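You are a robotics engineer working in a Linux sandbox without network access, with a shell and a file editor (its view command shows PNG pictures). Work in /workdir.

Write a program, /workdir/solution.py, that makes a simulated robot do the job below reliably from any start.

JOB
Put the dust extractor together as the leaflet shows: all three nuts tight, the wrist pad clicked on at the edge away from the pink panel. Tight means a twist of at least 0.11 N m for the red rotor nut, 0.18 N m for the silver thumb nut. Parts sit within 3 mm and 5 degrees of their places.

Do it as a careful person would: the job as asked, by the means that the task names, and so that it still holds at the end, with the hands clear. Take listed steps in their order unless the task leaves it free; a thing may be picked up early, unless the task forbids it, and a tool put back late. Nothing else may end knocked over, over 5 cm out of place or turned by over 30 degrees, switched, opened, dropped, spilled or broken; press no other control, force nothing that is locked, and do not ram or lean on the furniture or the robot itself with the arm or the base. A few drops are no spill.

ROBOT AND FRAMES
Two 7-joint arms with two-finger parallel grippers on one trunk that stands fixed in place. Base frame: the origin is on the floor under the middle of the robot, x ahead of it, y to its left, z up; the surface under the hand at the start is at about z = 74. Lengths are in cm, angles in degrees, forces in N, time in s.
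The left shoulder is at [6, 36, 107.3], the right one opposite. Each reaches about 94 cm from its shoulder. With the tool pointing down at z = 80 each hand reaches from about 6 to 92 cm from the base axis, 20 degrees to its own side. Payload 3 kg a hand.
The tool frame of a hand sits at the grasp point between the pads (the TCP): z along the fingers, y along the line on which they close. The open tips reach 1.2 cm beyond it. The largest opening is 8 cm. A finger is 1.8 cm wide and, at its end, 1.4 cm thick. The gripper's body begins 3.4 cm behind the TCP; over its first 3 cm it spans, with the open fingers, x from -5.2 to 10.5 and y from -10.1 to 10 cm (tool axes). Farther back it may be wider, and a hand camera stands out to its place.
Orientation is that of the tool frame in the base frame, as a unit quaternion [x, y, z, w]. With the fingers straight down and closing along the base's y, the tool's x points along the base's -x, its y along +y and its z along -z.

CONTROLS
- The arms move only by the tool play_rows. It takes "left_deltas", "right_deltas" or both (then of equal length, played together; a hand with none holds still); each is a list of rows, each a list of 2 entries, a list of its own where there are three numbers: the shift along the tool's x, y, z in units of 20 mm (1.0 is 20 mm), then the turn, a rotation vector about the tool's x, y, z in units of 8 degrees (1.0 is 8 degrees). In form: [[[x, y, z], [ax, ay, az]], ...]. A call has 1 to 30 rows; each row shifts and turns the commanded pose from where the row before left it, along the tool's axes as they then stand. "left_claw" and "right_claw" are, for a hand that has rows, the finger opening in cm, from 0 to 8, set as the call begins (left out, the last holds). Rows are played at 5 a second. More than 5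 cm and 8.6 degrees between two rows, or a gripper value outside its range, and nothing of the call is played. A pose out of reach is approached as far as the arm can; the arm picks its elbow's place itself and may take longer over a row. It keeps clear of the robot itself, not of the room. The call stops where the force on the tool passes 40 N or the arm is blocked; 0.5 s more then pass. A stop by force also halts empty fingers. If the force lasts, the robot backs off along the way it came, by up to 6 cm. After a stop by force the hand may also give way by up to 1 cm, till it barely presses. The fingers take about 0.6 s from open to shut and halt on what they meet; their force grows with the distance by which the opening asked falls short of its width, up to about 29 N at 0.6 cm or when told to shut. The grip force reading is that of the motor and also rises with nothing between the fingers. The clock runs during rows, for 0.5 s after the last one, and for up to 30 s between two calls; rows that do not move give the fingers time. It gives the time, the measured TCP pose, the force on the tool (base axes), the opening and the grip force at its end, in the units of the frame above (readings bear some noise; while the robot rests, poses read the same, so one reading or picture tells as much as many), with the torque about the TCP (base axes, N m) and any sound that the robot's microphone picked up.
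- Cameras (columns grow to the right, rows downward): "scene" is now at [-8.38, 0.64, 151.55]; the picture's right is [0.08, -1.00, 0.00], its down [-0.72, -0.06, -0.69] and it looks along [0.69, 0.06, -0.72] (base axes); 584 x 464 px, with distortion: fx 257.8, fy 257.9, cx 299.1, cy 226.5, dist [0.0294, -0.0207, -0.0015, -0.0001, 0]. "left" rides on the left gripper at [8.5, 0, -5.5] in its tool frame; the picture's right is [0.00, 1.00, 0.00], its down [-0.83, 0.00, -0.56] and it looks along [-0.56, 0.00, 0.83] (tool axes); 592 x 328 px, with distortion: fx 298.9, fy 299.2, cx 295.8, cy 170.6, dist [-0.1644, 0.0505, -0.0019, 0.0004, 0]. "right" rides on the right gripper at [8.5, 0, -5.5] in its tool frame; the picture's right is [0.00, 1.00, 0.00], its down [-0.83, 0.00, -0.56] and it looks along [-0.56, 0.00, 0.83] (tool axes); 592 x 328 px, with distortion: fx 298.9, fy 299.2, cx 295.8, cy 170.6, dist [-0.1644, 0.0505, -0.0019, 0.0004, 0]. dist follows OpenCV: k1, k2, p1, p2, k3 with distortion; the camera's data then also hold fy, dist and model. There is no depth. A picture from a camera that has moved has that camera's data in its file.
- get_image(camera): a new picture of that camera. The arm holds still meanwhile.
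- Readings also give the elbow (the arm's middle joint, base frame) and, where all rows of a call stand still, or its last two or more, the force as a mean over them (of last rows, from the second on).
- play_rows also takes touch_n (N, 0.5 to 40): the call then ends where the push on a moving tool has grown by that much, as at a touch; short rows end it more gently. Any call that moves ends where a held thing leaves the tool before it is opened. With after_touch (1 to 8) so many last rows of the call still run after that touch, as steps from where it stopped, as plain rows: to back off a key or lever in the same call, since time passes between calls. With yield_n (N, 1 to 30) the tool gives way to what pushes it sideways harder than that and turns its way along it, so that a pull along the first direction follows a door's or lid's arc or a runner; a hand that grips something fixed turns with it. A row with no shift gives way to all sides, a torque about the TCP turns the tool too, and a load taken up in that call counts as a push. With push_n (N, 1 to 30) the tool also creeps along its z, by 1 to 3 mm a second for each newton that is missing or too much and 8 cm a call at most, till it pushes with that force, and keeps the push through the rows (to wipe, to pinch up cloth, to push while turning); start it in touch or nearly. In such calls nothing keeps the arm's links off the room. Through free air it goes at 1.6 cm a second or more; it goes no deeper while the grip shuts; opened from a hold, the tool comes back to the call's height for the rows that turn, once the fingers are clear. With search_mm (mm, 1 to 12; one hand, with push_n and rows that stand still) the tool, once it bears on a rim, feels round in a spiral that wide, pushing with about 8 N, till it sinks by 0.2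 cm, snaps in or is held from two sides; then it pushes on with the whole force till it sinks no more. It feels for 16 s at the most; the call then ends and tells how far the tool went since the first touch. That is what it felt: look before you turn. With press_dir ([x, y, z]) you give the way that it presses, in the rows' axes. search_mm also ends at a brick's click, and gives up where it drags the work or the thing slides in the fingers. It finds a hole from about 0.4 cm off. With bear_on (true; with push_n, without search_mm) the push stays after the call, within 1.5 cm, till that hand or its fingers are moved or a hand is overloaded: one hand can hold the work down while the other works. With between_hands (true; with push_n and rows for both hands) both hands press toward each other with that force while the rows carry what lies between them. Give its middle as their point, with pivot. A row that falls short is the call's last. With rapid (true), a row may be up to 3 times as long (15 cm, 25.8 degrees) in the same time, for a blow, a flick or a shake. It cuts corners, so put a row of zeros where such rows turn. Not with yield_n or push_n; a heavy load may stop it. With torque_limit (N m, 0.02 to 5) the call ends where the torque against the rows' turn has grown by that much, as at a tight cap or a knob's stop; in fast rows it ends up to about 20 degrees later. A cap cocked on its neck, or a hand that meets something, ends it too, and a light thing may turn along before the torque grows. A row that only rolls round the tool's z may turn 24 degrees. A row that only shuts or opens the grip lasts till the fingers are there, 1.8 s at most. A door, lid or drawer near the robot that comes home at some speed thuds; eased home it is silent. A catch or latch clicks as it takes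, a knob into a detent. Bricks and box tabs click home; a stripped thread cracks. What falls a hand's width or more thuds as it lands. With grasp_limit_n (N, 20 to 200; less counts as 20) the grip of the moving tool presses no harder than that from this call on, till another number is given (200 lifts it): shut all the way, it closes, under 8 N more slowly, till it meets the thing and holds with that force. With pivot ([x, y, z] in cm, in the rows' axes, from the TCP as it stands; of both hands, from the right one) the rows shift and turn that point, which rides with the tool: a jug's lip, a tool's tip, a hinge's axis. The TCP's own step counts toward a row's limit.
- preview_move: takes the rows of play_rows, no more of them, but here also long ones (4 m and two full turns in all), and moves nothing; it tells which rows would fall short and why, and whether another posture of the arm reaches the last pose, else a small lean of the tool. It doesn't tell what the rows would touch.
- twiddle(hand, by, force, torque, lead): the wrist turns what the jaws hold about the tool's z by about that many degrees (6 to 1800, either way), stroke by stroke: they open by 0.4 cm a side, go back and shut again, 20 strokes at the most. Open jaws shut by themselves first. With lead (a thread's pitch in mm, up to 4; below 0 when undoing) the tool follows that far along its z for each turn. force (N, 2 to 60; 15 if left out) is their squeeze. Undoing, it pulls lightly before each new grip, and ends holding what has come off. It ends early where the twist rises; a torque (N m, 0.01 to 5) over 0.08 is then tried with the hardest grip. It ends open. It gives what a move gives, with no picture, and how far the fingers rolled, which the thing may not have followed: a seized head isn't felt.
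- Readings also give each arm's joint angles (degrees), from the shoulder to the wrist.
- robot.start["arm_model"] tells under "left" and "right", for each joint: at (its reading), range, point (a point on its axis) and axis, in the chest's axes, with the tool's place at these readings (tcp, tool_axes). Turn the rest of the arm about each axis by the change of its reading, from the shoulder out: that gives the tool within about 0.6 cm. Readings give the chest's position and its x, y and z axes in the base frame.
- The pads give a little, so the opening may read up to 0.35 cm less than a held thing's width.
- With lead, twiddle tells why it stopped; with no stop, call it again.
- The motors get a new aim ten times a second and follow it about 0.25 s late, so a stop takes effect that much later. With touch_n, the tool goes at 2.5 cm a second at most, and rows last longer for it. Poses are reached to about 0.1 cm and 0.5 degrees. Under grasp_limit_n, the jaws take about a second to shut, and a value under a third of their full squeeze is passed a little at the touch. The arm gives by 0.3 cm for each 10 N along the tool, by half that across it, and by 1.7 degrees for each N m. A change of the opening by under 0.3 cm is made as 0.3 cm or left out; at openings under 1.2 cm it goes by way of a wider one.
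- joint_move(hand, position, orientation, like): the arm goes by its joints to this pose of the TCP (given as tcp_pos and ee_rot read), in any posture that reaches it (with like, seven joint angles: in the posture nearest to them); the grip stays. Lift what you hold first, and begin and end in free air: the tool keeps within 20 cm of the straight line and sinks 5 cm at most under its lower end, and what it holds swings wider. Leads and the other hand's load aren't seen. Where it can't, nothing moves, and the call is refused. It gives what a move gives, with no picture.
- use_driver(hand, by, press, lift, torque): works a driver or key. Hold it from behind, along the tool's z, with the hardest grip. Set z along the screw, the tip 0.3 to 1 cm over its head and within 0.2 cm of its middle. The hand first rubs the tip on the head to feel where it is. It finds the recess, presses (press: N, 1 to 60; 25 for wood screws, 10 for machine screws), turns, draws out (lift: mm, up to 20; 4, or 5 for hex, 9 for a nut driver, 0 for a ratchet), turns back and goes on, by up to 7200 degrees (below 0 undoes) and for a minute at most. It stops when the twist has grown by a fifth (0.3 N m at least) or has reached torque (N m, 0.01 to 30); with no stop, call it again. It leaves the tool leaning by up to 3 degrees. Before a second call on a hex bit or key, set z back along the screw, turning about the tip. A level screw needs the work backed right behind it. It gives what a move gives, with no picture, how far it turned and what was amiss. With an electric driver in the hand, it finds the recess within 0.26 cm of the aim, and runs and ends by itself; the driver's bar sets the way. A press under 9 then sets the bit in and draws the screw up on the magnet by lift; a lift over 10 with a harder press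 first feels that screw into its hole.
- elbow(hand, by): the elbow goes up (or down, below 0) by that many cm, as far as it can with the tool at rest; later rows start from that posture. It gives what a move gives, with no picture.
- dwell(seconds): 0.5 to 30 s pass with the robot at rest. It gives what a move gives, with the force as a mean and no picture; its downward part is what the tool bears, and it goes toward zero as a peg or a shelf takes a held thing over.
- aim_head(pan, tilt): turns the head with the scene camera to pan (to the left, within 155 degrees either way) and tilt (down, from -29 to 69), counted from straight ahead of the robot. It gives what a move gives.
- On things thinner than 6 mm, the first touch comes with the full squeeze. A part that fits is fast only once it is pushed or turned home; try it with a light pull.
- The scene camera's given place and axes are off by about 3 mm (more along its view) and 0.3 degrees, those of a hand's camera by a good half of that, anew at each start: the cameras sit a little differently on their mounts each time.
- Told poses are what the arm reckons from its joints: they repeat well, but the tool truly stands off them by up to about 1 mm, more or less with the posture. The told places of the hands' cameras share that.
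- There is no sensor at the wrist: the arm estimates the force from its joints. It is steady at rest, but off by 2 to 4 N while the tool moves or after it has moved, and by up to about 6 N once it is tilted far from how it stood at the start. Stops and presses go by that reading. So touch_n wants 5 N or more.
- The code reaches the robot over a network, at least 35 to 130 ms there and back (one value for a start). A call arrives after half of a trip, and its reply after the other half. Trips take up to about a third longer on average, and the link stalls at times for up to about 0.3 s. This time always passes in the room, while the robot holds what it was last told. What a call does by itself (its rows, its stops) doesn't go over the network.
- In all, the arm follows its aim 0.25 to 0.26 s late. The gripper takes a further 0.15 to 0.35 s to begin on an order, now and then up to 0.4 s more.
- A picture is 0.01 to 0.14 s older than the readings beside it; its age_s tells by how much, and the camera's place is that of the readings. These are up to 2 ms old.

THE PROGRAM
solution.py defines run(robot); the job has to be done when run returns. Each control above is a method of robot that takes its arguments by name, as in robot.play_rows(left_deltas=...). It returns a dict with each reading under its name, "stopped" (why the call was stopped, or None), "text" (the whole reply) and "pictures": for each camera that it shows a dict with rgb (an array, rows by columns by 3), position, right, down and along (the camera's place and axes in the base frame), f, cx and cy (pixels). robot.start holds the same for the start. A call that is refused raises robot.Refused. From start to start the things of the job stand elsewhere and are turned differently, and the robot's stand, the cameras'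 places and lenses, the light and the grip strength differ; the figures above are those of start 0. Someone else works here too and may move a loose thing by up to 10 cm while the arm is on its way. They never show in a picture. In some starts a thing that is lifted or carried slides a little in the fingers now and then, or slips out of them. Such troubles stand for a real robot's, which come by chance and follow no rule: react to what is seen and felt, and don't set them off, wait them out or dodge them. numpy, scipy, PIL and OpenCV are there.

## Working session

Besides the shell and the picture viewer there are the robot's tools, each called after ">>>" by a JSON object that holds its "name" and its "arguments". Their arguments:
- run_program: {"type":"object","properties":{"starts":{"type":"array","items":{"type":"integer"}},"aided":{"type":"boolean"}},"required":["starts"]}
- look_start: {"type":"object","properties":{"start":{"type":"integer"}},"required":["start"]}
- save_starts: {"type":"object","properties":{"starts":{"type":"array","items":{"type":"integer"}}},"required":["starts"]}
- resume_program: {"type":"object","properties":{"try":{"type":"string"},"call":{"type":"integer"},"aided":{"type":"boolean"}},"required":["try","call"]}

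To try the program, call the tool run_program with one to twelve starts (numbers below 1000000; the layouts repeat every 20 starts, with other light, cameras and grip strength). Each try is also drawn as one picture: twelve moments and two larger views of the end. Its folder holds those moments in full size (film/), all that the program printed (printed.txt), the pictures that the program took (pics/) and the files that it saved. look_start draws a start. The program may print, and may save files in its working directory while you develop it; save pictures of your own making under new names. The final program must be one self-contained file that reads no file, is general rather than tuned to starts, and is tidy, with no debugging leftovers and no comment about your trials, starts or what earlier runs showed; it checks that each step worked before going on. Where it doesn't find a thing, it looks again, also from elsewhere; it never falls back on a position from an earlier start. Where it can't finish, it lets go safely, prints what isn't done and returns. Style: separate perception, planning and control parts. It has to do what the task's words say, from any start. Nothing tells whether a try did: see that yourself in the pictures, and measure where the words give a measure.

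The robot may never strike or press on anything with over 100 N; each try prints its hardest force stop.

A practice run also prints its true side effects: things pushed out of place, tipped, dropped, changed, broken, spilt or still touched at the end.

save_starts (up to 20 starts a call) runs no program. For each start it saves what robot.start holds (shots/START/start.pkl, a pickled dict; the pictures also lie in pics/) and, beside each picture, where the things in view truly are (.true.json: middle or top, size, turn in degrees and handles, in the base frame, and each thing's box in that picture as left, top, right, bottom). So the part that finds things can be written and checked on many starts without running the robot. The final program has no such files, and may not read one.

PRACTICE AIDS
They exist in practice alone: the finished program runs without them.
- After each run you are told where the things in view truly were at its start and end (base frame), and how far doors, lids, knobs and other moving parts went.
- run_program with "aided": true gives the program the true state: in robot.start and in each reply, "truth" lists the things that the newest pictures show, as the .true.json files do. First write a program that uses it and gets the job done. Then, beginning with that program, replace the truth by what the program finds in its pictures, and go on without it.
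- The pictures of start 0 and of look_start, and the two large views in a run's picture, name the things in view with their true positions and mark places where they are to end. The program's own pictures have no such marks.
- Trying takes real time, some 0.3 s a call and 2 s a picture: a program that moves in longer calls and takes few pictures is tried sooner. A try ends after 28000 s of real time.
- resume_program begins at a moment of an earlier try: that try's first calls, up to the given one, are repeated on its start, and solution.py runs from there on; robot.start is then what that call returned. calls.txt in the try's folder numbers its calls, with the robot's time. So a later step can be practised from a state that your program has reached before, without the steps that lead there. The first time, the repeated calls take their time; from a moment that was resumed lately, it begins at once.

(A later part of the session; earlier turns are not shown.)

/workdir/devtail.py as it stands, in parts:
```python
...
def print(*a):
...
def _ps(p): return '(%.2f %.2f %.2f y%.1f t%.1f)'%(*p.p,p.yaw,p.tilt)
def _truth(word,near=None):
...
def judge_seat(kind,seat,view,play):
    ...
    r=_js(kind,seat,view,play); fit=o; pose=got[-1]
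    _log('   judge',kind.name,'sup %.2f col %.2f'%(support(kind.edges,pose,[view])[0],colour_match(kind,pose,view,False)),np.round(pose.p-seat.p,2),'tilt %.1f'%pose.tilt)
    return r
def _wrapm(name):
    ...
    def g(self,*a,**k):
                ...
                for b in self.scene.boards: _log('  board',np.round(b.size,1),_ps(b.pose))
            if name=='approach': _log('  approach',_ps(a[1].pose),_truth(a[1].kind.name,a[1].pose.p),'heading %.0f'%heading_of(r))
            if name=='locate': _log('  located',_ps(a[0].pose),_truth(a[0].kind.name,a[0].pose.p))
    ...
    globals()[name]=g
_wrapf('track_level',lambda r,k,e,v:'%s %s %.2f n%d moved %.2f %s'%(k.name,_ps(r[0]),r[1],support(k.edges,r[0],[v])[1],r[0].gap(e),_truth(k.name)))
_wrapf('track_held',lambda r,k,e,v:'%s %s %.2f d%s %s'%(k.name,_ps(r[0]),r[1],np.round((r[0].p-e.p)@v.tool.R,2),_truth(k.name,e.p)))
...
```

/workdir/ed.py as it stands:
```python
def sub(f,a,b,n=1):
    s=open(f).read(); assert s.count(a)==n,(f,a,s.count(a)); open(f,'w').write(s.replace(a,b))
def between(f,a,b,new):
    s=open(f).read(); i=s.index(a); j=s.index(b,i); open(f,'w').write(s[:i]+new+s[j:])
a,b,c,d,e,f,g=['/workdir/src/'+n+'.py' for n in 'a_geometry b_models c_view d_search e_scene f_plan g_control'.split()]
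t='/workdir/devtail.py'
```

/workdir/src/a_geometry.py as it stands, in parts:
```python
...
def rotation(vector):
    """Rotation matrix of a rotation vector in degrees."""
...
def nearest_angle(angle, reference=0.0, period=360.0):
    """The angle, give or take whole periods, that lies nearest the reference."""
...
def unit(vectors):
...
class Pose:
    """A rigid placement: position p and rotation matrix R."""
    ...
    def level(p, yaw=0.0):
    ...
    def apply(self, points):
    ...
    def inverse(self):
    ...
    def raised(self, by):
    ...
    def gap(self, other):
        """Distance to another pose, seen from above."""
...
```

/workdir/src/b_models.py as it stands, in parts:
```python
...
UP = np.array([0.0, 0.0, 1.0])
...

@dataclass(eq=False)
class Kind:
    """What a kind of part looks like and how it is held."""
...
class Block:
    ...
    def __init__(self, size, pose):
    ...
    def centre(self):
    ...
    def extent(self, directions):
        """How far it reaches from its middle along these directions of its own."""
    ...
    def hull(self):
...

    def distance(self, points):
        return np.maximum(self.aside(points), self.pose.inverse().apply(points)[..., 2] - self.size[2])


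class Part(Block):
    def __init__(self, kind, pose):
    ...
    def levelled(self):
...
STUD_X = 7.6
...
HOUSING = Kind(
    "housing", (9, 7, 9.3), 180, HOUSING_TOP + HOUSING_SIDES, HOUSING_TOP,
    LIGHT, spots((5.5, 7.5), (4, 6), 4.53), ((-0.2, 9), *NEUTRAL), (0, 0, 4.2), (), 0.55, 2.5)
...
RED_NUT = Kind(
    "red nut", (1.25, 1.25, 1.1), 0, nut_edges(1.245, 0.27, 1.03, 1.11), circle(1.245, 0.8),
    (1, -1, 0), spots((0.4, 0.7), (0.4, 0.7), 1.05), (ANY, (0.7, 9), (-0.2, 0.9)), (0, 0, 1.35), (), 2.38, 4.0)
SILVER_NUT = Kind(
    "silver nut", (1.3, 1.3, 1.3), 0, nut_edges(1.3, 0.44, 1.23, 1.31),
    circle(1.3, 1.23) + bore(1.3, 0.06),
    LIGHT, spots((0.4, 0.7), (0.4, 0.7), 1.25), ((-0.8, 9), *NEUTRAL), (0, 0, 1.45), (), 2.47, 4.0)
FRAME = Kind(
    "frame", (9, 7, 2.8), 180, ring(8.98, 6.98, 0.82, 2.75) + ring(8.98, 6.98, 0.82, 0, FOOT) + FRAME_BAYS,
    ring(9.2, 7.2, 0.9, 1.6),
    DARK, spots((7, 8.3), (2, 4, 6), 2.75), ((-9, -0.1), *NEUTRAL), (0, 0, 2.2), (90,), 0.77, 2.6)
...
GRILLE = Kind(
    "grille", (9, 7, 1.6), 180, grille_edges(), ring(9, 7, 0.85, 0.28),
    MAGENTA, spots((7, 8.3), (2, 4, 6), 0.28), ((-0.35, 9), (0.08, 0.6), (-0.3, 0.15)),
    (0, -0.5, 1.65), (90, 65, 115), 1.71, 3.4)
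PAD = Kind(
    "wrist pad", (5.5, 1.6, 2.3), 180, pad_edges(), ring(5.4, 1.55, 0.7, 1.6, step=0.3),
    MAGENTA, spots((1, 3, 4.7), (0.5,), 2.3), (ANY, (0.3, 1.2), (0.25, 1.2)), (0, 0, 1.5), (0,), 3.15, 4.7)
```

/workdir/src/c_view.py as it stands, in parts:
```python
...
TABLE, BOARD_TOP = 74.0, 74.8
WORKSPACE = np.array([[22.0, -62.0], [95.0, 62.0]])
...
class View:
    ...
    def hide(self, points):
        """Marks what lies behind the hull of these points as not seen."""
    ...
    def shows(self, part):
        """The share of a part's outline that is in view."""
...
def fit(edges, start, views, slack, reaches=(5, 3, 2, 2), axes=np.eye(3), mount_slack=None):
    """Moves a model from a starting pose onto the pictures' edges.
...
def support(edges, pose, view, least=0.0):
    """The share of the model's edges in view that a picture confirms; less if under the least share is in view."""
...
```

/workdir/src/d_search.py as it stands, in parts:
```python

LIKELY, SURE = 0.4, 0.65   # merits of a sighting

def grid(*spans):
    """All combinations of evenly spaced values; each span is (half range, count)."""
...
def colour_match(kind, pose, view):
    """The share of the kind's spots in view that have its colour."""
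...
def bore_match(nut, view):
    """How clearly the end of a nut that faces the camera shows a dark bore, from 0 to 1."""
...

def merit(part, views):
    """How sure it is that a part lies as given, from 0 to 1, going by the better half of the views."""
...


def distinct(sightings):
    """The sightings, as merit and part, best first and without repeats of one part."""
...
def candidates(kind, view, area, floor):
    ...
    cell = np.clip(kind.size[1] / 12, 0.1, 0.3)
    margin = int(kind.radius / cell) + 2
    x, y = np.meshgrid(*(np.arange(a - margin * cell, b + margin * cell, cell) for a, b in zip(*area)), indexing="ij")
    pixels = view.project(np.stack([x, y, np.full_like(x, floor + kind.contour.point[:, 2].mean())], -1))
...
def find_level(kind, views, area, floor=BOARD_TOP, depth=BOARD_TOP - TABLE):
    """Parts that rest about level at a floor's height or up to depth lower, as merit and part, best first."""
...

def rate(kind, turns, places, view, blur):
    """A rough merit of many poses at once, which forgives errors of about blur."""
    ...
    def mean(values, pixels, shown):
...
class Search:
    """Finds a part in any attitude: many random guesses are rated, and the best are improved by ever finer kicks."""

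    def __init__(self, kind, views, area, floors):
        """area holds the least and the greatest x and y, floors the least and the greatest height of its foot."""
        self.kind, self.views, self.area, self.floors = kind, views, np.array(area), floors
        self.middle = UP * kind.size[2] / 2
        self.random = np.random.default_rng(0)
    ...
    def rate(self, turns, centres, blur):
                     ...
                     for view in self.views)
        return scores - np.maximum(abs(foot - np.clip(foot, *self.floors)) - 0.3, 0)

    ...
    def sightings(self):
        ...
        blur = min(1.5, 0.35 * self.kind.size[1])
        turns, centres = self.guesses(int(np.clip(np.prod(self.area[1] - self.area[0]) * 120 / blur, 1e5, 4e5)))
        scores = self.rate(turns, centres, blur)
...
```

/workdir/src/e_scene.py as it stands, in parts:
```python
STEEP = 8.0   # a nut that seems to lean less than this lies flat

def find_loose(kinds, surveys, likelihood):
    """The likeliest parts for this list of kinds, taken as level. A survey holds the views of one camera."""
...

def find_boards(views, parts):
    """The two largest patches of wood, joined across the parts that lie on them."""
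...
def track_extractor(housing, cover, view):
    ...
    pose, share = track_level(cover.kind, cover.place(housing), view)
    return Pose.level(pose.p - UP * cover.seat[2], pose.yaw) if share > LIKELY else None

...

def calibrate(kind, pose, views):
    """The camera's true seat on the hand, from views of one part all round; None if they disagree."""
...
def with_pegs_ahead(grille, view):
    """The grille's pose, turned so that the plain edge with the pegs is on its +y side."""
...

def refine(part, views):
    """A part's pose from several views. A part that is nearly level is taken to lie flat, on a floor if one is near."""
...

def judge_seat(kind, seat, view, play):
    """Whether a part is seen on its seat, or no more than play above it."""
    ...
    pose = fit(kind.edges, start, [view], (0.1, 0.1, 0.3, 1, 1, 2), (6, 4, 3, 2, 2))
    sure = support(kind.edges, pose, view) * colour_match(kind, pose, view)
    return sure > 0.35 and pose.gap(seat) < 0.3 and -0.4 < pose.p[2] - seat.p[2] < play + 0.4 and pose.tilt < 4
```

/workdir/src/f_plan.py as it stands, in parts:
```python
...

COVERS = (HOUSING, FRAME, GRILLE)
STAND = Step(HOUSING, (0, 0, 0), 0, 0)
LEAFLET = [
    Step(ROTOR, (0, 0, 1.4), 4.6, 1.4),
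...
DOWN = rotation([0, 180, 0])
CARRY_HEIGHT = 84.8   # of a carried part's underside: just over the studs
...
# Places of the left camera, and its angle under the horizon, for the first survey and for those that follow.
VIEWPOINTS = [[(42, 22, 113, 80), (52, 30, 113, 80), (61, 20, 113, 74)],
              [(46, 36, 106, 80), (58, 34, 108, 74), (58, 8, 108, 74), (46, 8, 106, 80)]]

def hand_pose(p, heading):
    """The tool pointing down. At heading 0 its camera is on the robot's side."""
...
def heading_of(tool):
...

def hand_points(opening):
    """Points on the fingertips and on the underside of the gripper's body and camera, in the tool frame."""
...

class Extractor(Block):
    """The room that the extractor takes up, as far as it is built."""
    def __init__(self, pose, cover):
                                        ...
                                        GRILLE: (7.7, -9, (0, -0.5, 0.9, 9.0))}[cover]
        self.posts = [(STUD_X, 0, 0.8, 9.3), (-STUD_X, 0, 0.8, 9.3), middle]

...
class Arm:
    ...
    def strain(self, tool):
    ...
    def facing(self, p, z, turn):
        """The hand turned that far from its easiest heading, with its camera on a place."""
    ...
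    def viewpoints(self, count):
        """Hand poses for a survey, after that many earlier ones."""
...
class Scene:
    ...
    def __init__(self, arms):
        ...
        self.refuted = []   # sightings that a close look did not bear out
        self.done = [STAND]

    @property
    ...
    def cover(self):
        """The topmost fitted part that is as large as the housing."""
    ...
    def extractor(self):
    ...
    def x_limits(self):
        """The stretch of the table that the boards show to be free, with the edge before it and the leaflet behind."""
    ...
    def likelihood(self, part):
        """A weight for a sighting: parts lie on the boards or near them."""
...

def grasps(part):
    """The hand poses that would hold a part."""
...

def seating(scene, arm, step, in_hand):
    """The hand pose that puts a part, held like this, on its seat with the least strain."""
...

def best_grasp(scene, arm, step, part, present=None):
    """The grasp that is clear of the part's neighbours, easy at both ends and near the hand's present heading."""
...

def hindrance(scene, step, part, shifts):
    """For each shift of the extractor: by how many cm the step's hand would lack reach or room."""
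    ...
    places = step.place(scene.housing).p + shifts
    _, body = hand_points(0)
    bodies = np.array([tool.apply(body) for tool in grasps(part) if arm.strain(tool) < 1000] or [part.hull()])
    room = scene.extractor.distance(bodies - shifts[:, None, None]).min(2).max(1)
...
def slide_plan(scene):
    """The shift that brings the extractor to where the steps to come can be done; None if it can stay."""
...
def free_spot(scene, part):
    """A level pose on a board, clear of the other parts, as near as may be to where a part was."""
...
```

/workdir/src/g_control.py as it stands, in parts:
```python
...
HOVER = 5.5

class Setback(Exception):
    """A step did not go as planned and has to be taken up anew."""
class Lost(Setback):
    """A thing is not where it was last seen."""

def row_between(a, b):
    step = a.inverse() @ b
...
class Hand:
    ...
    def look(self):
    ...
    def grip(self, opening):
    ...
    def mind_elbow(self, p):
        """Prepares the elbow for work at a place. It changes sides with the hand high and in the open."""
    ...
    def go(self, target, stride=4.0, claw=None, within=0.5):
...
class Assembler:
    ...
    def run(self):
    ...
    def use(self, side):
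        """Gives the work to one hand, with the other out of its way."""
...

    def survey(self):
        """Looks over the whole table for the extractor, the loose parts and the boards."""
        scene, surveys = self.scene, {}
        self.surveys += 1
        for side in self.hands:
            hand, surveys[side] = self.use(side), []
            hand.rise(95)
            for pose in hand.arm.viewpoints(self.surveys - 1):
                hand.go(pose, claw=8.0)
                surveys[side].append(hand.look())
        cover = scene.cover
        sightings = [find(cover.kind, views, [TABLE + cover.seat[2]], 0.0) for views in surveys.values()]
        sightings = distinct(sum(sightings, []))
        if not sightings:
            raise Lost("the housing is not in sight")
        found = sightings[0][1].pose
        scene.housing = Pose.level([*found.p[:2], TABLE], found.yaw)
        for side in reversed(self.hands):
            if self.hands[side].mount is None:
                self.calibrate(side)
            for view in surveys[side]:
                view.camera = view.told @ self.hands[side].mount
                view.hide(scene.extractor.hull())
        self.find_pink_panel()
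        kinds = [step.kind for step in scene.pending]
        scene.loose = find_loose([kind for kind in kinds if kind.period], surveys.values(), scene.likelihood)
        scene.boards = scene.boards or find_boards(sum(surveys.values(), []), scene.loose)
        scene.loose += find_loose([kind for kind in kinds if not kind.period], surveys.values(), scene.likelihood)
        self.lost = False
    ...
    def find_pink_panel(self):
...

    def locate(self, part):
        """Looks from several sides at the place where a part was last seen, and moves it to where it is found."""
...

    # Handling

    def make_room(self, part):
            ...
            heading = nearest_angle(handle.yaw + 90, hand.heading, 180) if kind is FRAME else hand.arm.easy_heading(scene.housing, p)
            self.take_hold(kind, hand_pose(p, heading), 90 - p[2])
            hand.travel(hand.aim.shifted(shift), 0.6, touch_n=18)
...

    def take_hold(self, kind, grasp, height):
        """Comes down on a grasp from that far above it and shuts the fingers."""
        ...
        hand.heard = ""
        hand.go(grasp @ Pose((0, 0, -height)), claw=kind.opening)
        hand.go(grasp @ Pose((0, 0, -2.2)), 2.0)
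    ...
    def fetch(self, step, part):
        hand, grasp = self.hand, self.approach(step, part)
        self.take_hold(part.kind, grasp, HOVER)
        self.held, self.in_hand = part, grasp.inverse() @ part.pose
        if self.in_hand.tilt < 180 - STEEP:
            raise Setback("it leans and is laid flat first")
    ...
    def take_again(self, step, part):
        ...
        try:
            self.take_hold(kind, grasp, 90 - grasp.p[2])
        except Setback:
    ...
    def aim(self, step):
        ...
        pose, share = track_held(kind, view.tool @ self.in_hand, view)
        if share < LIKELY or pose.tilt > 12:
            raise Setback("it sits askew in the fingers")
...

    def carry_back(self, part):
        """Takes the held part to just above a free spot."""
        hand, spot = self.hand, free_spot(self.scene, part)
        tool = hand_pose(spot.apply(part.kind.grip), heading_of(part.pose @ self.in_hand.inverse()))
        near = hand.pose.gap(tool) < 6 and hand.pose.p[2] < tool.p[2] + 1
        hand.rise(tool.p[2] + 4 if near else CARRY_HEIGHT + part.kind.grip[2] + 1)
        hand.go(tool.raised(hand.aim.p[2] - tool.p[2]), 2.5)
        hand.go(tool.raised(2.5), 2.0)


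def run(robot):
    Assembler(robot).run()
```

```bash
cd /workdir && export OMP_NUM_THREADS=1 OPENBLAS_NUM_THREADS=1 && python3 - <<'E'
from ed import *
between(d,'def merit(','def distinct(','''def agreement(part, view, least=0.0):
    """How well one picture bears a part out, from 0 to 1."""
    return support(part.kind.edges, part.pose, view, least) * colour_match(part.kind, part.pose, view)


def merit(part, views):
    """How sure it is that a part lies as given, from 0 to 1. In one view of three or more it may be covered."""
    views = [view for view in views if view.shows(part) > 0.3]
    best = sorted(agreement(part, view, 0.5) for view in views)[len(views) > 2:]
    bored = max([0] + [bore_match(part, view) for view in views]) if part.kind is SILVER_NUT else 1
    return sum(best) / max(len(best), 1.5) * bored


''')
sub(d,'''    margin = int(kind.radius / cell) + 2
''','''    margin = int(kind.radius / cell) + 2
''')
sub(d,'''    def __init__(self, kind, views, area, floors):
        """area holds the least and the greatest x and y, floors the least and the greatest height of its foot."""
        self.kind, self.views, self.area, self.floors = kind, views, np.array(area), floors
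''','''    def __init__(self, kind, views, area, floors, twins):
        """floors holds the least and the greatest height of its foot; twins are like parts that are not meant."""
        self.kind, self.views, self.area, self.floors, self.twins = kind, views, area, floors, twins
''')
sub(d,"        return scores - np.maximum(abs(foot - np.clip(foot, *self.floors)) - 0.3, 0)",
"        return scores - np.maximum(abs(foot - np.clip(foot, *self.floors)) - 0.3, 0) - 9 * is_twin(centres, self.twins)")
sub(d,"def rate(kind,",'''def is_twin(centres, twins):
    return np.any([np.linalg.norm(centres - twin.centre, axis=-1) < 1 for twin in twins], 0)


def rate(kind,''')
sub(d,"1e5, 4e5","3e4, 4e5")
s=open(d).read()+'''

def area_around(p, reach):
    """The least and the greatest x and y of a square on the table."""
    return np.clip(p[:2], *WORKSPACE) + np.array([[-reach], [reach]])


def find(kind, looks, floors=(TABLE, BOARD_TOP), twins=()):
    """Sightings of a part, as merit and part, best first. A look holds some views and the area to search in them."""
    sightings = [sighting for views, area in looks for sighting in find_level(kind, views, area)
                 if not is_twin(sighting[1].centre, twins)]
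    if floors[1] > BOARD_TOP + 1 or all(sure < SURE for sure, _ in sightings):
        sightings += [sighting for look in looks for sighting in Search(kind, *look, floors, twins).sightings()]
    return [(sure, part) for sure, part in distinct(sightings) if sure > FAINT and not is_twin(part.centre, twins)]
'''
s=s.replace("LIKELY, SURE = 0.4, 0.65","FAINT, LIKELY, SURE = 0.3, 0.45, 0.62")
open(d,'w').write(s)

between(e,'def find_loose(','def find_boards(','''def find_loose(kinds, looks, likelihood):
    """The likeliest part for each of these kinds. Large ones come first and are then blanked out."""
    parts = []
    for kind in sorted(kinds, key=lambda kind: -kind.radius):
        sightings = find(kind, looks)
        if sightings:
            parts.append(max(sightings, key=lambda entry: entry[0] * likelihood(entry[1]))[1].levelled())
            for view in sum((views for views, _ in looks), []):
                view.hide(parts[-1].hull())
    return parts


''')
sub(e,"if share > LIKELY else None","if share > 0.4 else None")
between(e,'def refine(','def judge_seat(','''def lookalikes(part):
    """The poses in which a part has much the same outline: a nut either way up, the pad on any of its long faces."""
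    kind, R = part.kind, part.pose.R
    if kind is PAD:
        across = unit(np.cross(UP, R[:, 0]))
        R = np.c_[R[:, 0], across, np.cross(R[:, 0], across)]
    rolls = (0, 180, 90, -90) if kind is PAD else (0,) if kind.period else (0, 180)
    turns = sorted((R @ rotation([roll, 0, 0]) for roll in rolls), key=lambda turn: -turn[2, 2])
    return [Pose(part.centre - turn[:, 2] * kind.size[2] / 2, turn) for turn in turns]


def refine(part, views):
    """A part's pose from several views. A part that is nearly level is taken to lie flat, on a floor if one is near."""
    kind = part.kind
    slack = (0.4, 0.4, 0.3, 0.5 if kind is PAD else 4, 4, 2)
    part = Part(kind, fit(kind.edges, part.pose, views, slack, (6, 4, 3, 2, 2), part.pose.R))
    if part.pose.tilt > (3 if kind.period else STEEP):
        return part.pose
    pose = part.levelled().pose
    drop = min((pose.p[2] - floor for floor in (TABLE, BOARD_TOP)), key=abs)
    pose = pose.raised(-drop if abs(drop) < 0.35 else 0)
    return fit(kind.edges, pose, views, (0.4, 0.4, 0.01, 0.01, 0.01, 2), (4, 3, 2, 2))


def attitude(part, views):
    """The pose of a part that was found, told apart from those that look like it."""
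    poses = [refine(Part(part.kind, pose), views) for pose in lookalikes(part)]
    pose = max(poses, key=lambda pose: merit(Part(part.kind, pose), views) + 0.03 * pose.R[2, 2])
    return with_pegs_ahead(pose, max(views, key=lambda view: view.shows(part))) if part.kind is GRILLE else pose


''')
sub(e,"    sure = support(kind.edges, pose, view) * colour_match(kind, pose, view)\n","    sure = agreement(Part(kind, pose), view)\n")

sub(f,'''VIEWPOINTS = [[(42, 22, 113, 80), (52, 30, 113, 80), (61, 20, 113, 74)],
              [(46, 36, 106, 80), (58, 34, 108, 74), (58, 8, 108, 74), (46, 8, 106, 80)]]''',
'''VIEWPOINTS = [[(42, 16, 112, 80), (43, 33, 112, 80), (58, 32, 111, 78), (60, 15, 111, 76)],
              [(46, 38, 104, 80), (60, 36, 104, 76), (64, 4, 106, 80), (46, 6, 104, 82)]]''')

between(g,'    def survey(self):','    def calibrate(','''    def survey(self):
        """Looks over the whole table for the extractor, the loose parts and the boards."""
        scene, looks = self.scene, {}
        self.surveys += 1
        for side in self.hands:
            hand, views = self.use(side), []
            hand.rise(95)
            for pose in hand.arm.viewpoints(self.surveys - 1):
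                hand.go(pose, claw=8.0)
                views.append(hand.look())
            looks[side] = views, area_around([WORKSPACE[:, 0].mean(), 25 * hand.arm.sign], 35)
        scene.housing = find_extractor(scene.cover, looks.values())
        if scene.housing is None:
            raise Lost("the housing is not in sight")
        for side in reversed(self.hands):
            if self.hands[side].mount is None:
                self.calibrate(side)
            for view in looks[side][0]:
                view.camera = view.told @ self.hands[side].mount
                view.hide(scene.extractor.hull())
        self.find_pink_panel()
        kinds = [step.kind for step in scene.pending]
        scene.loose = find_loose([kind for kind in kinds if kind.period], looks.values(), scene.likelihood)
        scene.boards = scene.boards or find_boards(looks["left"][0] + looks["right"][0], scene.loose)
        scene.loose += find_loose([kind for kind in kinds if not kind.period], looks.values(), scene.likelihood)
        self.lost = False

''')
sub(e,'def find_loose(','''def find_extractor(cover, looks):
    """The housing's pose, found by the topmost large part on it; None if that is not seen."""
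    sightings = distinct(sum((find_level(cover.kind, *look, TABLE + cover.seat[2], 0) for look in looks), []))
    if not sightings or sightings[0][0] < LIKELY:
        return None
    pose = sightings[0][1].pose
    return Pose.level([*pose.p[:2], TABLE], pose.yaw)


def find_loose(''')
between(g,'    def locate(self, part):','    # Handling','''    def look_round(self, p, turns):
        """Pictures of a place, with the hand turned by each of these angles."""
        hand, views = self.hand, []
        height = max(p[2] + 15, TABLE + 16)
        hand.rise(height)
        hand.mind_elbow(p)
        for turn in turns:
            hand.go(hand.arm.facing(p, height, hand.arm.sign * turn), claw=7.0)
            views.append(hand.look())
        return views

    def locate(self, part):
        """Looks at the place where a part was last seen, and moves it to where it is found."""
        kind, twins = part.kind, self.scene.twins(part)
        top = np.clip(part.pose.p[2], BOARD_TOP, TABLE + HOUSING.size[2])
        place = np.array([*part.centre[:2], (BOARD_TOP + top) / 2])
        views = self.look_round(place, (45, -45) if top < BOARD_TOP + 1 else (70, 0, -70))
        for sure, found in find(kind, [(views, area_around(place, 12))], (TABLE, top), twins)[:3]:
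            if sure < SURE or found.pose.tilt > 15 or np.linalg.norm(found.centre - place) > 4:
                views = self.look_round(found.centre, (-90, -25, 25, 90))
                floors = TABLE, found.centre[2] + 1
                sure, found = (find(kind, [(views, area_around(found.centre, 2.5))], floors, twins) or [(0, None)])[0]
            if sure > LIKELY:
                part.pose = attitude(found, views)
                return views
        self.scene.refuted.append(Part(kind, part.pose))
        raise Lost("it is not where it was")

    def approach(self, step, part):
        """Finds a part, checks it once more from just above, and returns the grasp for it."""
        scene, hand = self.scene, self.hand
        expected, views = part.pose, self.locate(part)
        if np.linalg.norm(part.pose.p - expected.p) > 2 and slide_plan(scene) is not None:
            raise Setback("the hand needs more room for it")
        grasp = best_grasp(scene, hand.arm, step, part)
        above = grasp.tool @ Pose((0, 0, -HOVER))
        hand.go(above.raised(max(hand.aim.p[2] - above.p[2], 0)), claw=grasp.opening)
        hand.go(above, 3.0)
        near = hand.look()
        part.pose = refine(part, views + [near])
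        if agreement(part, near) < 0.35:
            raise Setback("it has moved")
        return best_grasp(scene, hand.arm, step, part, grasp.tool)

''')
sub(g,"if share < LIKELY or pose.tilt > 12","if share < 0.4 or pose.tilt > 12")
sub(g,"self.take_hold(kind, hand_pose(p, heading), 90 - p[2])","self.take_hold(kind, hand_pose(p, heading), kind.opening, 90 - p[2])")
sub(g,"self.take_hold(kind, grasp, 90 - grasp.p[2])","self.take_hold(kind, grasp, kind.opening, 90 - grasp.p[2])")
sub(g,"def take_hold(self, kind, grasp, height):","def take_hold(self, kind, grasp, opening, height):")
sub(g,"hand.go(grasp @ Pose((0, 0, -height)), claw=kind.opening)","hand.go(grasp @ Pose((0, 0, -height)), claw=opening)")
sub(g,'''        self.take_hold(part.kind, grasp, HOVER)
        self.held, self.in_hand = part, grasp.inverse() @ part.pose
''','''        self.scene.tried.append(grasp.tool)
        self.take_hold(part.kind, grasp.tool, grasp.opening, HOVER)
        self.scene.tried.clear()
        self.held, self.in_hand = part, grasp.tool.inverse() @ part.pose
''')
sub(g,"        self.done = [STAND]\n" if False else "    def carry_back(self, part):","    def carry_back(self, part):")
between(g,"    def carry_back(self, part):","\n\ndef run(robot)",'''    def carry_back(self, part):
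        """Takes the held part to just above a free spot."""
        hand, tool = self.hand, laying(self.scene, self.hand.arm, part, self.in_hand)
        near = hand.pose.gap(tool) < 6 and hand.pose.p[2] < tool.p[2] + 1
        hand.rise(tool.p[2] + 4 if near else CARRY_HEIGHT + part.kind.grip[2] + 1)
        hand.go(tool.raised(hand.aim.p[2] - tool.p[2]), 2.5)
        hand.go(tool.raised(2.0), 2.0)
''')

sub(f,"        self.done = [STAND]\n","        self.tried = []     # grasps that failed\n        self.done = [STAND]\n")
between(f,'def hand_points(','class Extractor','''def finger_points(opening):
    """Points round both fingers, at their tips and higher up, in the tool frame."""
    finger = [grid((half, 3), (thick / 2, 3), (0, 1)) + [0, (opening + thick) / 2, z]
              for half, thick, z in ((0.9, 1.4, 1.2), (1.0, 1.7, 0.0), (1.2, 2.3, -1.7))]
    return np.vstack(finger + [np.multiply(points, [1, -1, 1]) for points in finger])


# Points on the underside of the gripper's body and of its camera.
BODY_POINTS = np.vstack([grid((4.6, 7), (10.1, 13), (0, 1)) + [-0.6, 0, -3.4], grid((2.6, 4), (3.3, 5), (0, 1)) + [7.9, 0, -3.4]])


''')
sub(f,'''    def distance(self, points):
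        x, y, z = np.moveaxis(self.pose.inverse().apply(points), -1, 0)
        body = np.max([self.aside(points), z - self.deck, self.well - np.hypot(x, y)], 0)
        posts = [np.maximum(np.hypot(x - at_x, y - at_y) - radius, z - top) for at_x, at_y, radius, top in self.posts]
''','''    def distance(self, points, rise=1.0):
        x, y, z = np.moveaxis(self.pose.inverse().apply(points), -1, 0)
        body = np.max([self.aside(points), rise * (z - self.deck), self.well - np.hypot(x, y)], 0)
        posts = [np.maximum(np.hypot(x - u, y - v) - radius, rise * (z - top)) for u, v, radius, top in self.posts]
''')
sub(f,'''(STUD_X, 0, 0.8, 9.3), (-STUD_X, 0, 0.8, 9.3)''','''(STUD_X, 0, 0.6, 9.3), (-STUD_X, 0, 0.6, 9.3)''')
sub(b,'''    def distance(self, points):
        return np.maximum(self.aside(points), self.pose.inverse().apply(points)[..., 2] - self.size[2])
''','''    def distance(self, points, rise=1.0):
        """How clear of it these points are, beside it or above it; a height counts rise times."""
        return np.maximum(self.aside(points), rise * (self.pose.inverse().apply(points)[..., 2] - self.size[2]))
''')
between(f,'def grasps(part):','def seating(','''def grasps(part, spacing=15.0):
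    """The hand poses that hold a part in the usual way."""
    headings = part.kind.headings or np.arange(0, 180, spacing) - part.pose.yaw
    return [part.pose @ hand_pose(part.kind.grip, heading + turn) for heading in headings for turn in (0, 180)]


@dataclass
class Grasp:
    tool: Pose
    opening: float
    drawback: float   # the price of departing from the usual grasp


def variants(kind, tool):
    """A usual grasp and makeshifts of it: swung between the fingers, set off to one side, less deep or less open."""
    depth = kind.grip[2] - kind.size[2] / 2
    upright = np.degrees(np.arctan2(-tool.R[2, 0], -tool.R[2, 2]))
    swings = [0] + ([upright + more for more in (-20, 0, 20, 35) if abs(upright + more) > 3] if kind in SMALL else [])
    for swing in swings:
        swung = tool @ Pose((0, 0, depth), rotation([0, swing, 0])) @ Pose((0, 0, -depth))
        if lean_of(swung) < 45:
            for aside, back, narrow in itertools.product((0, -0.4, 0.4) if kind in SMALL else [0], (0, 0.35), (0, 0.7)):
                drawback = 100 * (abs(swing) > STEEP) + abs(swing) + 100 * abs(aside) + 250 * back + 70 * narrow
                yield Grasp(swung @ Pose((aside, 0, -back)), kind.opening - narrow, drawback)


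''')
sub(f,'def finger_points(','''def lean_of(tool):
    return 180 - tool.tilt


def finger_points(''')
sub(f,"COVERS = (HOUSING, FRAME, GRILLE)\n","COVERS = (HOUSING, FRAME, GRILLE)\nSMALL = (RED_NUT, SILVER_NUT, PAD)   # held by their outer sides\n")
between(f,'def best_grasp(','def hindrance(','''def crowding(scene, part, tool, opening):
    """A price for how near the hand comes to anything but the part."""
    others = [other for other in scene.loose if other is not part] + [scene.extractor] + scene.boards
    fingers, body = tool.apply(finger_points(opening)), tool.apply(BODY_POINTS)
    finger_room, body_room = (min([rise * (points[:, 2].min() - TABLE)] + [other.distance(points, rise).min() for other in others])
                              for points, rise in ((fingers, 6), (body, 1)))
    return (600 * max(0.3 - finger_room, 0) + 80 * max(0.85 - finger_room, 0)
            + 600 * max(0.3 - body_room, 0) + 60 * max(1.5 - body_room, 0)
            + 75 * max(body[:, 0].max() - scene.x_limits()[1], 0))


def best_grasp(scene, arm, step, part, present=None):
    """The grasp that is clear of the part's neighbours, easy at both ends and near the hand's present heading."""
    best, least, headings = None, np.inf, part.kind.headings
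    for usual in grasps(part, 6):
        askew = abs(nearest_angle(heading_of(usual) - part.pose.yaw - headings[0], 0, 180)) if part.kind is GRILLE else 0
        base = 4 * askew + arm.strain(seating(scene, arm, step, usual.inverse() @ part.pose))
        for grasp in variants(part.kind, usual):
            tool = grasp.tool
            turn = 0 if present is None else abs(arm.heading(tool) - arm.heading(present))
            repeats = sum(np.linalg.norm(failed.p - tool.p) < 0.7 and abs(failed.R[:, 1] @ tool.R[:, 1]) > 0.98
                          for failed in scene.tried)
            cost = base + grasp.drawback + 2 * lean_of(tool) + 1.5 * turn + 150 * repeats + arm.strain(tool)
            if cost < least and (cost := cost + crowding(scene, part, tool, grasp.opening)) < least:
                best, least = grasp, cost
    if best is None:
        raise Setback("it lies so that the hand cannot take it")
    return best


''')
sub(f,'''    _, body = hand_points(0)
    bodies = np.array([tool.apply(body) for''','''    bodies = np.array([tool.apply(BODY_POINTS) for''')
s=open(f).read()+'''

def laying(scene, arm, part, in_hand):
    """The hand pose that lays a held part on a free spot, as nearly level as the hand can lean."""
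    spot, middle = free_spot(scene, part).apply(UP * part.size[2] / 2), Part(part.kind, in_hand).centre
    heading = heading_of(part.pose @ in_hand.inverse())

    def tool_for(turn, lean):
        R = rotation([0, 0, heading + turn]) @ DOWN @ rotation([0, lean, 0])
        height = part.extent((R @ in_hand.R)[2]) - part.size[2] / 2
        return Pose(spot + UP * height - R @ middle, R)

    def cost(tool):
        return 10 * (tool @ in_hand).tilt + 3 * lean_of(tool) + arm.strain(tool) + crowding(scene, part, tool.raised(0.6), part.kind.opening)

    turns = [0] if part.kind.period else range(0, 360, 30)
    return min(itertools.starmap(tool_for, itertools.product(turns, range(-20, 41, 10))), key=cost)
'''
open(f,'w').write(s)
# exceptions are used by planning too
s=open(g).read(); i=s.index('class Setback'); j=s.index('def row_between'); exc=s[i:j]; open(g,'w').write(s[:i]+s[j:])
sub(f,'@dataclass(eq=False)\nclass Step:',exc+'@dataclass(eq=False)\nclass Step:')

sub(t,"'sup %.2f col %.2f'%(support(kind.edges,pose,[view])[0],colour_match(kind,pose,view,False))","'sup %.2f col %.2f'%(support(kind.edges,pose,view),colour_match(kind,pose,view))")
sub(t,"'%s %s %.2f n%d moved %.2f %s'%(k.name,_ps(r[0]),r[1],support(k.edges,r[0],[v])[1],r[0].gap(e),_truth(k.name))","'%s %s %.2f moved %.2f %s'%(k.name,_ps(r[0]),r[1],r[0].gap(e),_truth(k.name))")
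sub(t,"'heading %.0f'%heading_of(r))","'heading %.0f lean %.0f open %.1f drawback %.0f crowd %.0f'%(heading_of(r.tool),lean_of(r.tool),r.opening,r.drawback,crowding(self.scene,a[1],r.tool,r.opening)))")
E
./mk; python3 - <<'E'
import sys; sys.path.insert(0,'/workdir')
from dev import *
R=DOWN@rotation([0,30,0]); print('tool z',R[:,2],'tool x',R[:,0], 'camera point z',(R@[10.5,0,-3.4])[2],'short',(R@[-5.2,0,-3.4])[2])
t=Pose(R=R); print(np.degrees(np.arctan2(-t.R[2,0],-t.R[2,2])))
E
```

```text
tool z [-0.5        0.        -0.8660254] tool x [-0.8660254  0.         0.5      ] camera point z 8.19448637286709 short 0.3444863728670927
-29.999999999999986
```

>>> {"name": "run_program", "arguments": {"starts": [3,8,10,13], "aided": true}}

```text
start 3: the program ran to its end; ended at 856 s after 508 calls; force stops 0; side effects: none; picture: runs/028_start3/film.png
truly, at the start (base frame, cm): extractor housing middle [62.9, -1.5, 78.6], turned 5.0 degrees; extractor rotor middle [46.6, 21.5, 75.7], turned -90.0 degrees; filter frame middle [63.6, 25.0, 76.2], turned -90.0 degrees; filter cartridge middle [46.5, -22.0, 76.0], turned -88.0 degrees; filter cartridge middle [46.7, -30.8, 76.0], turned -88.0 degrees; extractor grille middle [69.4, -32.2, 75.6], turned -93.0 degrees; red rotor nut middle [40.5, 32.2, 75.3], turned 123.0 degrees; silver thumb nut middle [48.1, 32.5, 75.4], turned -90.0 degrees; silver thumb nut middle [52.8, 36.6, 75.1], turned -32.0 degrees; wrist pad middle [46.9, -39.0, 75.9], turned 2.0 degrees; rotor board middle [55.6, 25.0, 74.4], turned -90.0 degrees; filter board middle [55.7, -29.9, 74.4], turned -88.0 degrees; dust extractor leaflet middle [86.4, 12.2, 87.3], turned -91.0 degrees
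truly, at the end (base frame, cm): extractor housing middle [57.4, -1.8, 78.6], turned 2.0 degrees; filter frame middle [57.5, -1.8, 80.0], turned -178.0 degrees; filter cartridge middle [54.3, -1.8, 80.1], turned 2.0 degrees; filter cartridge middle [60.8, -1.6, 80.1], turned 2.0 degrees; extractor grille middle [57.4, -1.8, 82.2], turned 2.0 degrees; silver thumb nut middle [65.0, -1.6, 82.3], turned -152.0 degrees; silver thumb nut middle [49.8, -2.0, 82.3], turned 156.0 degrees; wrist pad middle [57.2, 3.4, 82.9], turned 2.0 degrees; filter board middle [55.7, -29.9, 74.4], turned -88.0 degrees; rotor board middle [55.6, 25.0, 74.4], turned -90.0 degrees; black powder jar middle [64.6, -54.0, 76.1], turned -90.0 degrees; yellow powder jar middle [71.1, -54.0, 76.1], turned -90.0 degrees; purple powder jar middle [64.6, -60.5, 76.1], turned -90.0 degrees; green lacquer bottle middle [77.6, -54.0, 77.4], turned -90.0 degrees; beige powder jar middle [71.1, -60.5, 76.1], turned -90.0 degrees; orange lacquer bottle middle [77.6, -60.5, 77.4], turned -90.0 degrees
frame: the left hand was stopped: stopped in row 4 (left hand): the held thing left the tool; the commanded pose is now the measured one
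silver nut: it leans and is laid flat first
The extractor is assembled.

start 8: the program ran to its end; ended at 946 s after 520 calls; force stops 0; side effects: none; picture: runs/028_start8/film.png
truly, at the start (base frame, cm): extractor housing middle [52.2, 3.9, 78.6], turned -54.0 degrees; extractor rotor middle [37.7, 27.3, 75.7], turned 128.0 degrees; filter frame middle [58.3, 30.2, 76.2], turned -92.0 degrees; filter cartridge middle [42.2, -15.0, 76.0], turned -91.0 degrees; filter cartridge middle [42.5, -25.1, 76.0], turned -80.0 degrees; extractor grille middle [59.0, -23.6, 75.6], turned -91.0 degrees; red rotor nut middle [34.1, 42.1, 75.1], turned 144.0 degrees; silver thumb nut middle [43.0, 38.1, 75.4], turned -92.0 degrees; silver thumb nut middle [48.5, 37.9, 75.4], turned -92.0 degrees; wrist pad middle [41.8, -32.0, 75.9], turned -1.0 degrees; rotor board middle [50.3, 30.4, 74.4], turned -92.0 degrees; filter board middle [51.0, -23.4, 74.4], turned -91.0 degrees; dust extractor leaflet middle [84.8, 7.6, 87.3], turned -101.0 degrees
truly, at the end (base frame, cm): extractor housing middle [52.1, 3.6, 78.6], turned -65.0 degrees; filter frame middle [52.1, 3.5, 80.0], turned -65.0 degrees; filter cartridge middle [50.8, 6.6, 80.1], turned -65.0 degrees; filter cartridge middle [53.6, 0.6, 80.1], turned -65.0 degrees; extractor grille middle [52.2, 3.5, 82.2], turned -65.0 degrees; silver thumb nut middle [55.4, -3.3, 82.3], turned 175.0 degrees; silver thumb nut middle [48.9, 10.5, 82.3], turned 171.0 degrees; wrist pad middle [56.9, 5.7, 82.9], turned 115.0 degrees; rotor board middle [50.3, 30.4, 74.4], turned -92.0 degrees; black powder jar middle [59.6, -49.0, 76.1], turned -90.0 degrees; filter board middle [51.0, -23.4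, 74.4], turned -91.0 degrees; yellow powder jar middle [66.1, -49.0, 76.1], turned -90.0 degrees; purple powder jar middle [59.6, -55.5, 76.1], turned -90.0 degrees; green lacquer bottle middle [72.6, -49.0, 77.4], turned -90.0 degrees; beige powder jar middle [66.1, -55.5, 76.1], turned -90.0 degrees; orange lacquer bottle middle [72.6, -55.5, 77.4], turned -90.0 degrees
red nut: it leans and is laid flat first
silver nut: the left hand was stopped: stopped in row 7 (left hand): the held thing left the tool; the commanded pose is now the measured one
The extractor is assembled.

start 10: the program ran to its end; ended at 812 s after 472 calls; force stops 0; side effects: none; picture: runs/028_start10/film.png
truly, at the start (base frame, cm): extractor housing middle [68.2, -4.3, 78.6], turned 65.0 degrees; extractor rotor middle [56.8, 18.7, 75.7], turned -13.0 degrees; filter frame middle [78.3, 20.3, 76.2], turned -94.0 degrees; filter cartridge middle [61.4, -24.3, 76.0], turned -27.0 degrees; filter cartridge middle [61.6, -35.6, 76.0], turned -90.0 degrees; extractor grille middle [78.6, -35.0, 75.6], turned -90.0 degrees; red rotor nut middle [53.2, 31.9, 74.5], turned 146.0 degrees; silver thumb nut middle [63.3, 28.7, 75.4], turned -94.0 degrees; silver thumb nut middle [68.6, 26.1, 75.4], turned -138.0 degrees; wrist pad middle [61.6, -43.8, 75.9], turned 0.0 degrees; rotor board middle [70.3, 20.8, 74.4], turned -94.0 degrees; filter board middle [70.6, -35.0, 74.4], turned -90.0 degrees; door lever middle [28.9, 57.2, 102.1], turned to -0.0 degrees (shut 0.0, open 40.0)
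truly, at the end (base frame, cm): extractor housing middle [68.2, -4.1, 78.6], turned 61.0 degrees; filter frame middle [68.2, -4.1, 80.0], turned -119.0 degrees; filter cartridge middle [66.6, -7.0, 80.1], turned -119.0 degrees; filter cartridge middle [69.7, -1.3, 80.1], turned -119.0 degrees; extractor grille middle [68.3, -4.1, 82.2], turned 61.0 degrees; silver thumb nut middle [71.8, 2.5, 82.3], turned -131.0 degrees; silver thumb nut middle [64.5, -10.8, 82.3], turned 154.0 degrees; wrist pad middle [63.7, -1.6, 82.9], turned 61.0 degrees; door lever middle [28.9, 57.2, 102.1], turned to -0.0 degrees (shut 0.0, open 40.0); filter board middle [70.6, -35.0, 74.4], turned -90.0 degrees; rotor board middle [70.3, 20.8, 74.4], turned -94.0 degrees; black powder jar middle [79.6, -59.0, 76.1], turned -90.0 degrees
truly, parts that move: door lever turns from 0 (shut) to 40 (open) degrees: -0 at the start, -0 to -0 on the way, -0 at the end
The extractor is assembled.

start 13: the program ran to its end; ended at 804 s after 476 calls; force stops 0; side effects: none; picture: runs/028_start13/film.png
truly, at the start (base frame, cm): extractor housing middle [56.9, -1.7, 78.6], turned -100.0 degrees; extractor rotor middle [41.6, 23.2, 75.7], turned 176.0 degrees; filter frame middle [61.3, 27.7, 76.2], turned 92.0 degrees; filter cartridge middle [40.6, -18.7, 76.0], turned 12.0 degrees; filter cartridge middle [41.6, -30.6, 76.0], turned -90.0 degrees; extractor grille middle [60.8, -34.2, 75.6], turned 121.0 degrees; red rotor nut middle [34.2, 34.3, 75.3], turned -134.0 degrees; silver thumb nut middle [43.1, 32.5, 75.4], turned -90.0 degrees; silver thumb nut middle [48.6, 32.5, 75.4], turned -90.0 degrees; wrist pad middle [41.6, -38.8, 75.9], turned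 0.0 degrees; rotor board middle [50.6, 25.0, 74.4], turned -90.0 degrees; filter board middle [50.6, -30.0, 74.4], turned -90.0 degrees
truly, at the end (base frame, cm): extractor housing middle [54.9, -1.4, 78.6], turned -102.0 degrees; filter frame middle [54.9, -1.3, 80.0], turned 78.0 degrees; filter cartridge middle [55.5, 1.9, 80.1], turned -102.0 degrees; filter cartridge middle [54.1, -4.6, 80.1], turned -102.0 degrees; extractor grille middle [54.8, -1.3, 82.2], turned -102.0 degrees; silver thumb nut middle [53.3, -8.8, 82.3], turned -157.0 degrees; silver thumb nut middle [56.5, 6.0, 82.3], turned -146.0 degrees; wrist pad middle [59.9, -2.4, 82.9], turned 78.0 degrees; filter board middle [50.6, -30.0, 74.4], turned -90.0 degrees; rotor board middle [50.6, 25.0, 74.4], turned -90.0 degrees; black powder jar middle [59.6, -54.0, 76.1], turned -90.0 degrees; yellow powder jar middle [66.1, -54.0, 76.1], turned -90.0 degrees; purple powder jar middle [59.6, -60.5, 76.1], turned -90.0 degrees; green lacquer bottle middle [72.6, -54.0, 77.4], turned -90.0 degrees; beige powder jar middle [66.1, -60.5, 76.1], turned -90.0 degrees; orange lacquer bottle middle [72.6, -60.5, 77.4], turned -90.0 degrees
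The extractor is assembled.
```

```bash
cd /workdir && rm -rf old/src_v2 && cp -r src old/src_v2 && cat > S <<'E'
#!/bin/bash
# S run : brief summary
for d in runs/$1_start*; do python3 - $d <<'P'
import sys,re
L=open(sys.argv[1]+'/log.txt').read().split('\n')
f=[float(m[1]) for l in L for m in [re.search(r' find \D+ (\d\.\d\d)',l)] if m]
tw=[float(m[1]) for l in L for m in [re.search(r'twist (\S+)',l)] if m]
ey=[float(m[1]) for l in L if re.search(r' c\d+ l ',l) for m in [re.search(r' ey (\S+)',l)] if m]
ag=[float(m[1]) for l in L for m in [re.search(r'judge .* sup (\S+)',l)] if m]
tr=[float(m[1]) for l in L for m in [re.search(r'track_\w+ .*\) (\d\.\d\d) ',l)] if m]
print(sys.argv[1][5:],'find<',sorted(f)[:3],'tw',[t for t in tw if t>0.08],'ey',max(ey),'judge<',sorted(ag)[:2],'track<',sorted(tr)[:2],'surveys',sum('> survey' in l for l in L),'locates',sum('located' in l for l in L),'shots',sum('shot' in l for l in L))
P
done
E
chmod +x S; ./S 028; grep -h "approach (" runs/028_start8/log.txt runs/028_start3/log.txt | cut -c1-150
```

```text
028_start10 find< [0.73, 0.73, 0.74] tw [0.26, 0.21, 0.36, 0.22, 0.2, 0.26] ey 41.47 judge< [0.57, 0.58] track< [0.61, 0.63] surveys 1 locates 9 shots 63
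028_start13 find< [0.72, 0.75, 0.75] tw [0.32, 0.28, 0.42] ey 37.29 judge< [0.54, 0.6] track< [0.55, 0.64] surveys 1 locates 9 shots 65
028_start3 find< [0.43, 0.57, 0.64] tw [0.29, 0.46, 0.24] ey 38.08 judge< [0.49, 0.55] track< [0.5, 0.56] surveys 1 locates 11 shots 81
028_start8 find< [0.55, 0.69, 0.7] tw [0.38, 0.3, 0.48] ey 38.09 judge< [0.61, 0.62] track< [0.44, 0.59] surveys 1 locates 11 shots 79
 104.3   approach (37.69 27.37 74.80 y25.1 t0.0) T[37.7 27.3 74.8 y128 t0] heading -18 lean 0 open 5.0 drawback 0 crowd 0
 172.9   approach (34.27 41.82 74.65 y20.6 t41.2) T[34.1 42.1 73.6 y144 t43] heading -51 lean 7 open 4.0 drawback 141 crowd 23
 209.6   approach (37.28 37.94 74.80 y0.3 t0.0) T[37.3 37.9 74.8 y-132 t0] heading 6 lean 0 open 4.0 drawback 0 crowd 0
 401.1   approach (58.27 30.20 74.80 y88.3 t0.0) T[58.3 30.2 74.8 y-92 t0] heading -2 lean 0 open 2.6 drawback 0 crowd 0
 444.8   approach (42.39 -25.01 74.79 y100.2 t0.0) T[42.5 -25.1 74.8 y-80 t0] heading 10 lean 0 open 2.0 drawback 0 crowd 0
 484.6   approach (42.09 -15.00 74.79 y88.8 t0.0) T[42.2 -15.0 74.8 y-91 t0] heading -1 lean 0 open 2.0 drawback 0 crowd 24
 518.6   approach (58.94 -23.50 74.80 y-91.1 t0.0) T[59.0 -23.6 74.8 y-91 t0] heading -1 lean 0 open 3.4 drawback 0 crowd 0
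 560.4   approach (42.99 38.13 74.80 y0.1 t0.0) T[43.0 38.1 74.8 y-92 t0] heading 6 lean 0 open 4.0 drawback 0 crowd 0
 700.0   approach (48.48 37.97 74.80 y-0.1 t0.0) T[48.5 37.9 74.8 y-92 t0] heading -0 lean 0 open 4.0 drawback 0 crowd 0
 749.4   approach (48.44 25.20 74.79 y65.5 t0.0) T[48.5 25.2 74.8 y-141 t0] heading -30 lean 0 open 4.0 drawback 0 crowd 0
 884.2   approach (41.82 -31.99 74.80 y-1.1 t0.0) T[41.8 -32.0 74.8 y-1 t0] heading -1 lean 0 open 4.7 drawback 0 crowd 0
  92.6   approach (46.55 21.52 74.80 y13.0 t0.0) T[46.6 21.5 74.8 y-90 t0] heading -18 lean 0 open 5.0 drawback 0 crowd 0
 130.5   approach (40.48 32.21 74.80 y-0.1 t0.0) T[40.5 32.2 74.8 y122 t0] heading -6 lean 0 open 4.0 drawback 0 crowd 0
 307.9   approach (63.52 25.04 74.81 y90.1 t0.0) T[63.6 25.0 74.8 y-90 t0] heading 0 lean 0 open 2.6 drawback 0 crowd 0
 350.5   approach (63.45 20.01 74.81 y73.1 t0.0) T[63.5 20.0 74.8 y-107 t0] heading -17 lean 0 open 2.6 drawback 0 crowd 0
 386.5   approach (46.61 -30.88 74.80 y91.5 t0.0) T[46.7 -30.8 74.8 y-88 t0] heading 2 lean 0 open 2.0 drawback 0 crowd 0
 419.9   approach (46.36 -22.09 74.80 y91.5 t0.0) T[46.5 -22.0 74.8 y-88 t0] heading 2 lean 0 open 2.0 drawback 0 crowd 0
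 453.4   approach (69.25 -32.23 74.81 y-93.3 t0.0) T[69.4 -32.2 74.8 y-93 t0] heading -3 lean 0 open 3.4 drawback 0 crowd 0
 502.1   approach (48.02 32.54 74.80 y0.1 t0.0) T[48.1 32.5 74.8 y-90 t0] heading -6 lean 0 open 4.0 drawback 0 crowd 0
 647.3   approach (52.76 36.10 74.71 y1.3 t49.3) T[52.8 36.6 73.3 y-32 t51] heading 90 lean 20 open 4.0 drawback 169 crowd 22
 677.4   approach (52.73 32.05 74.79 y-0.0 t0.0) T[52.8 32.0 74.8 y-135 t0] heading -6 lean 0 open 4.0 drawback 0 crowd 0
 803.6   approach (46.89 -39.04 74.82 y1.5 t0.0) T[46.9 -39.0 74.8 y2 t0] heading 1 lean 0 open 4.7 drawback 0 crowd 0
```

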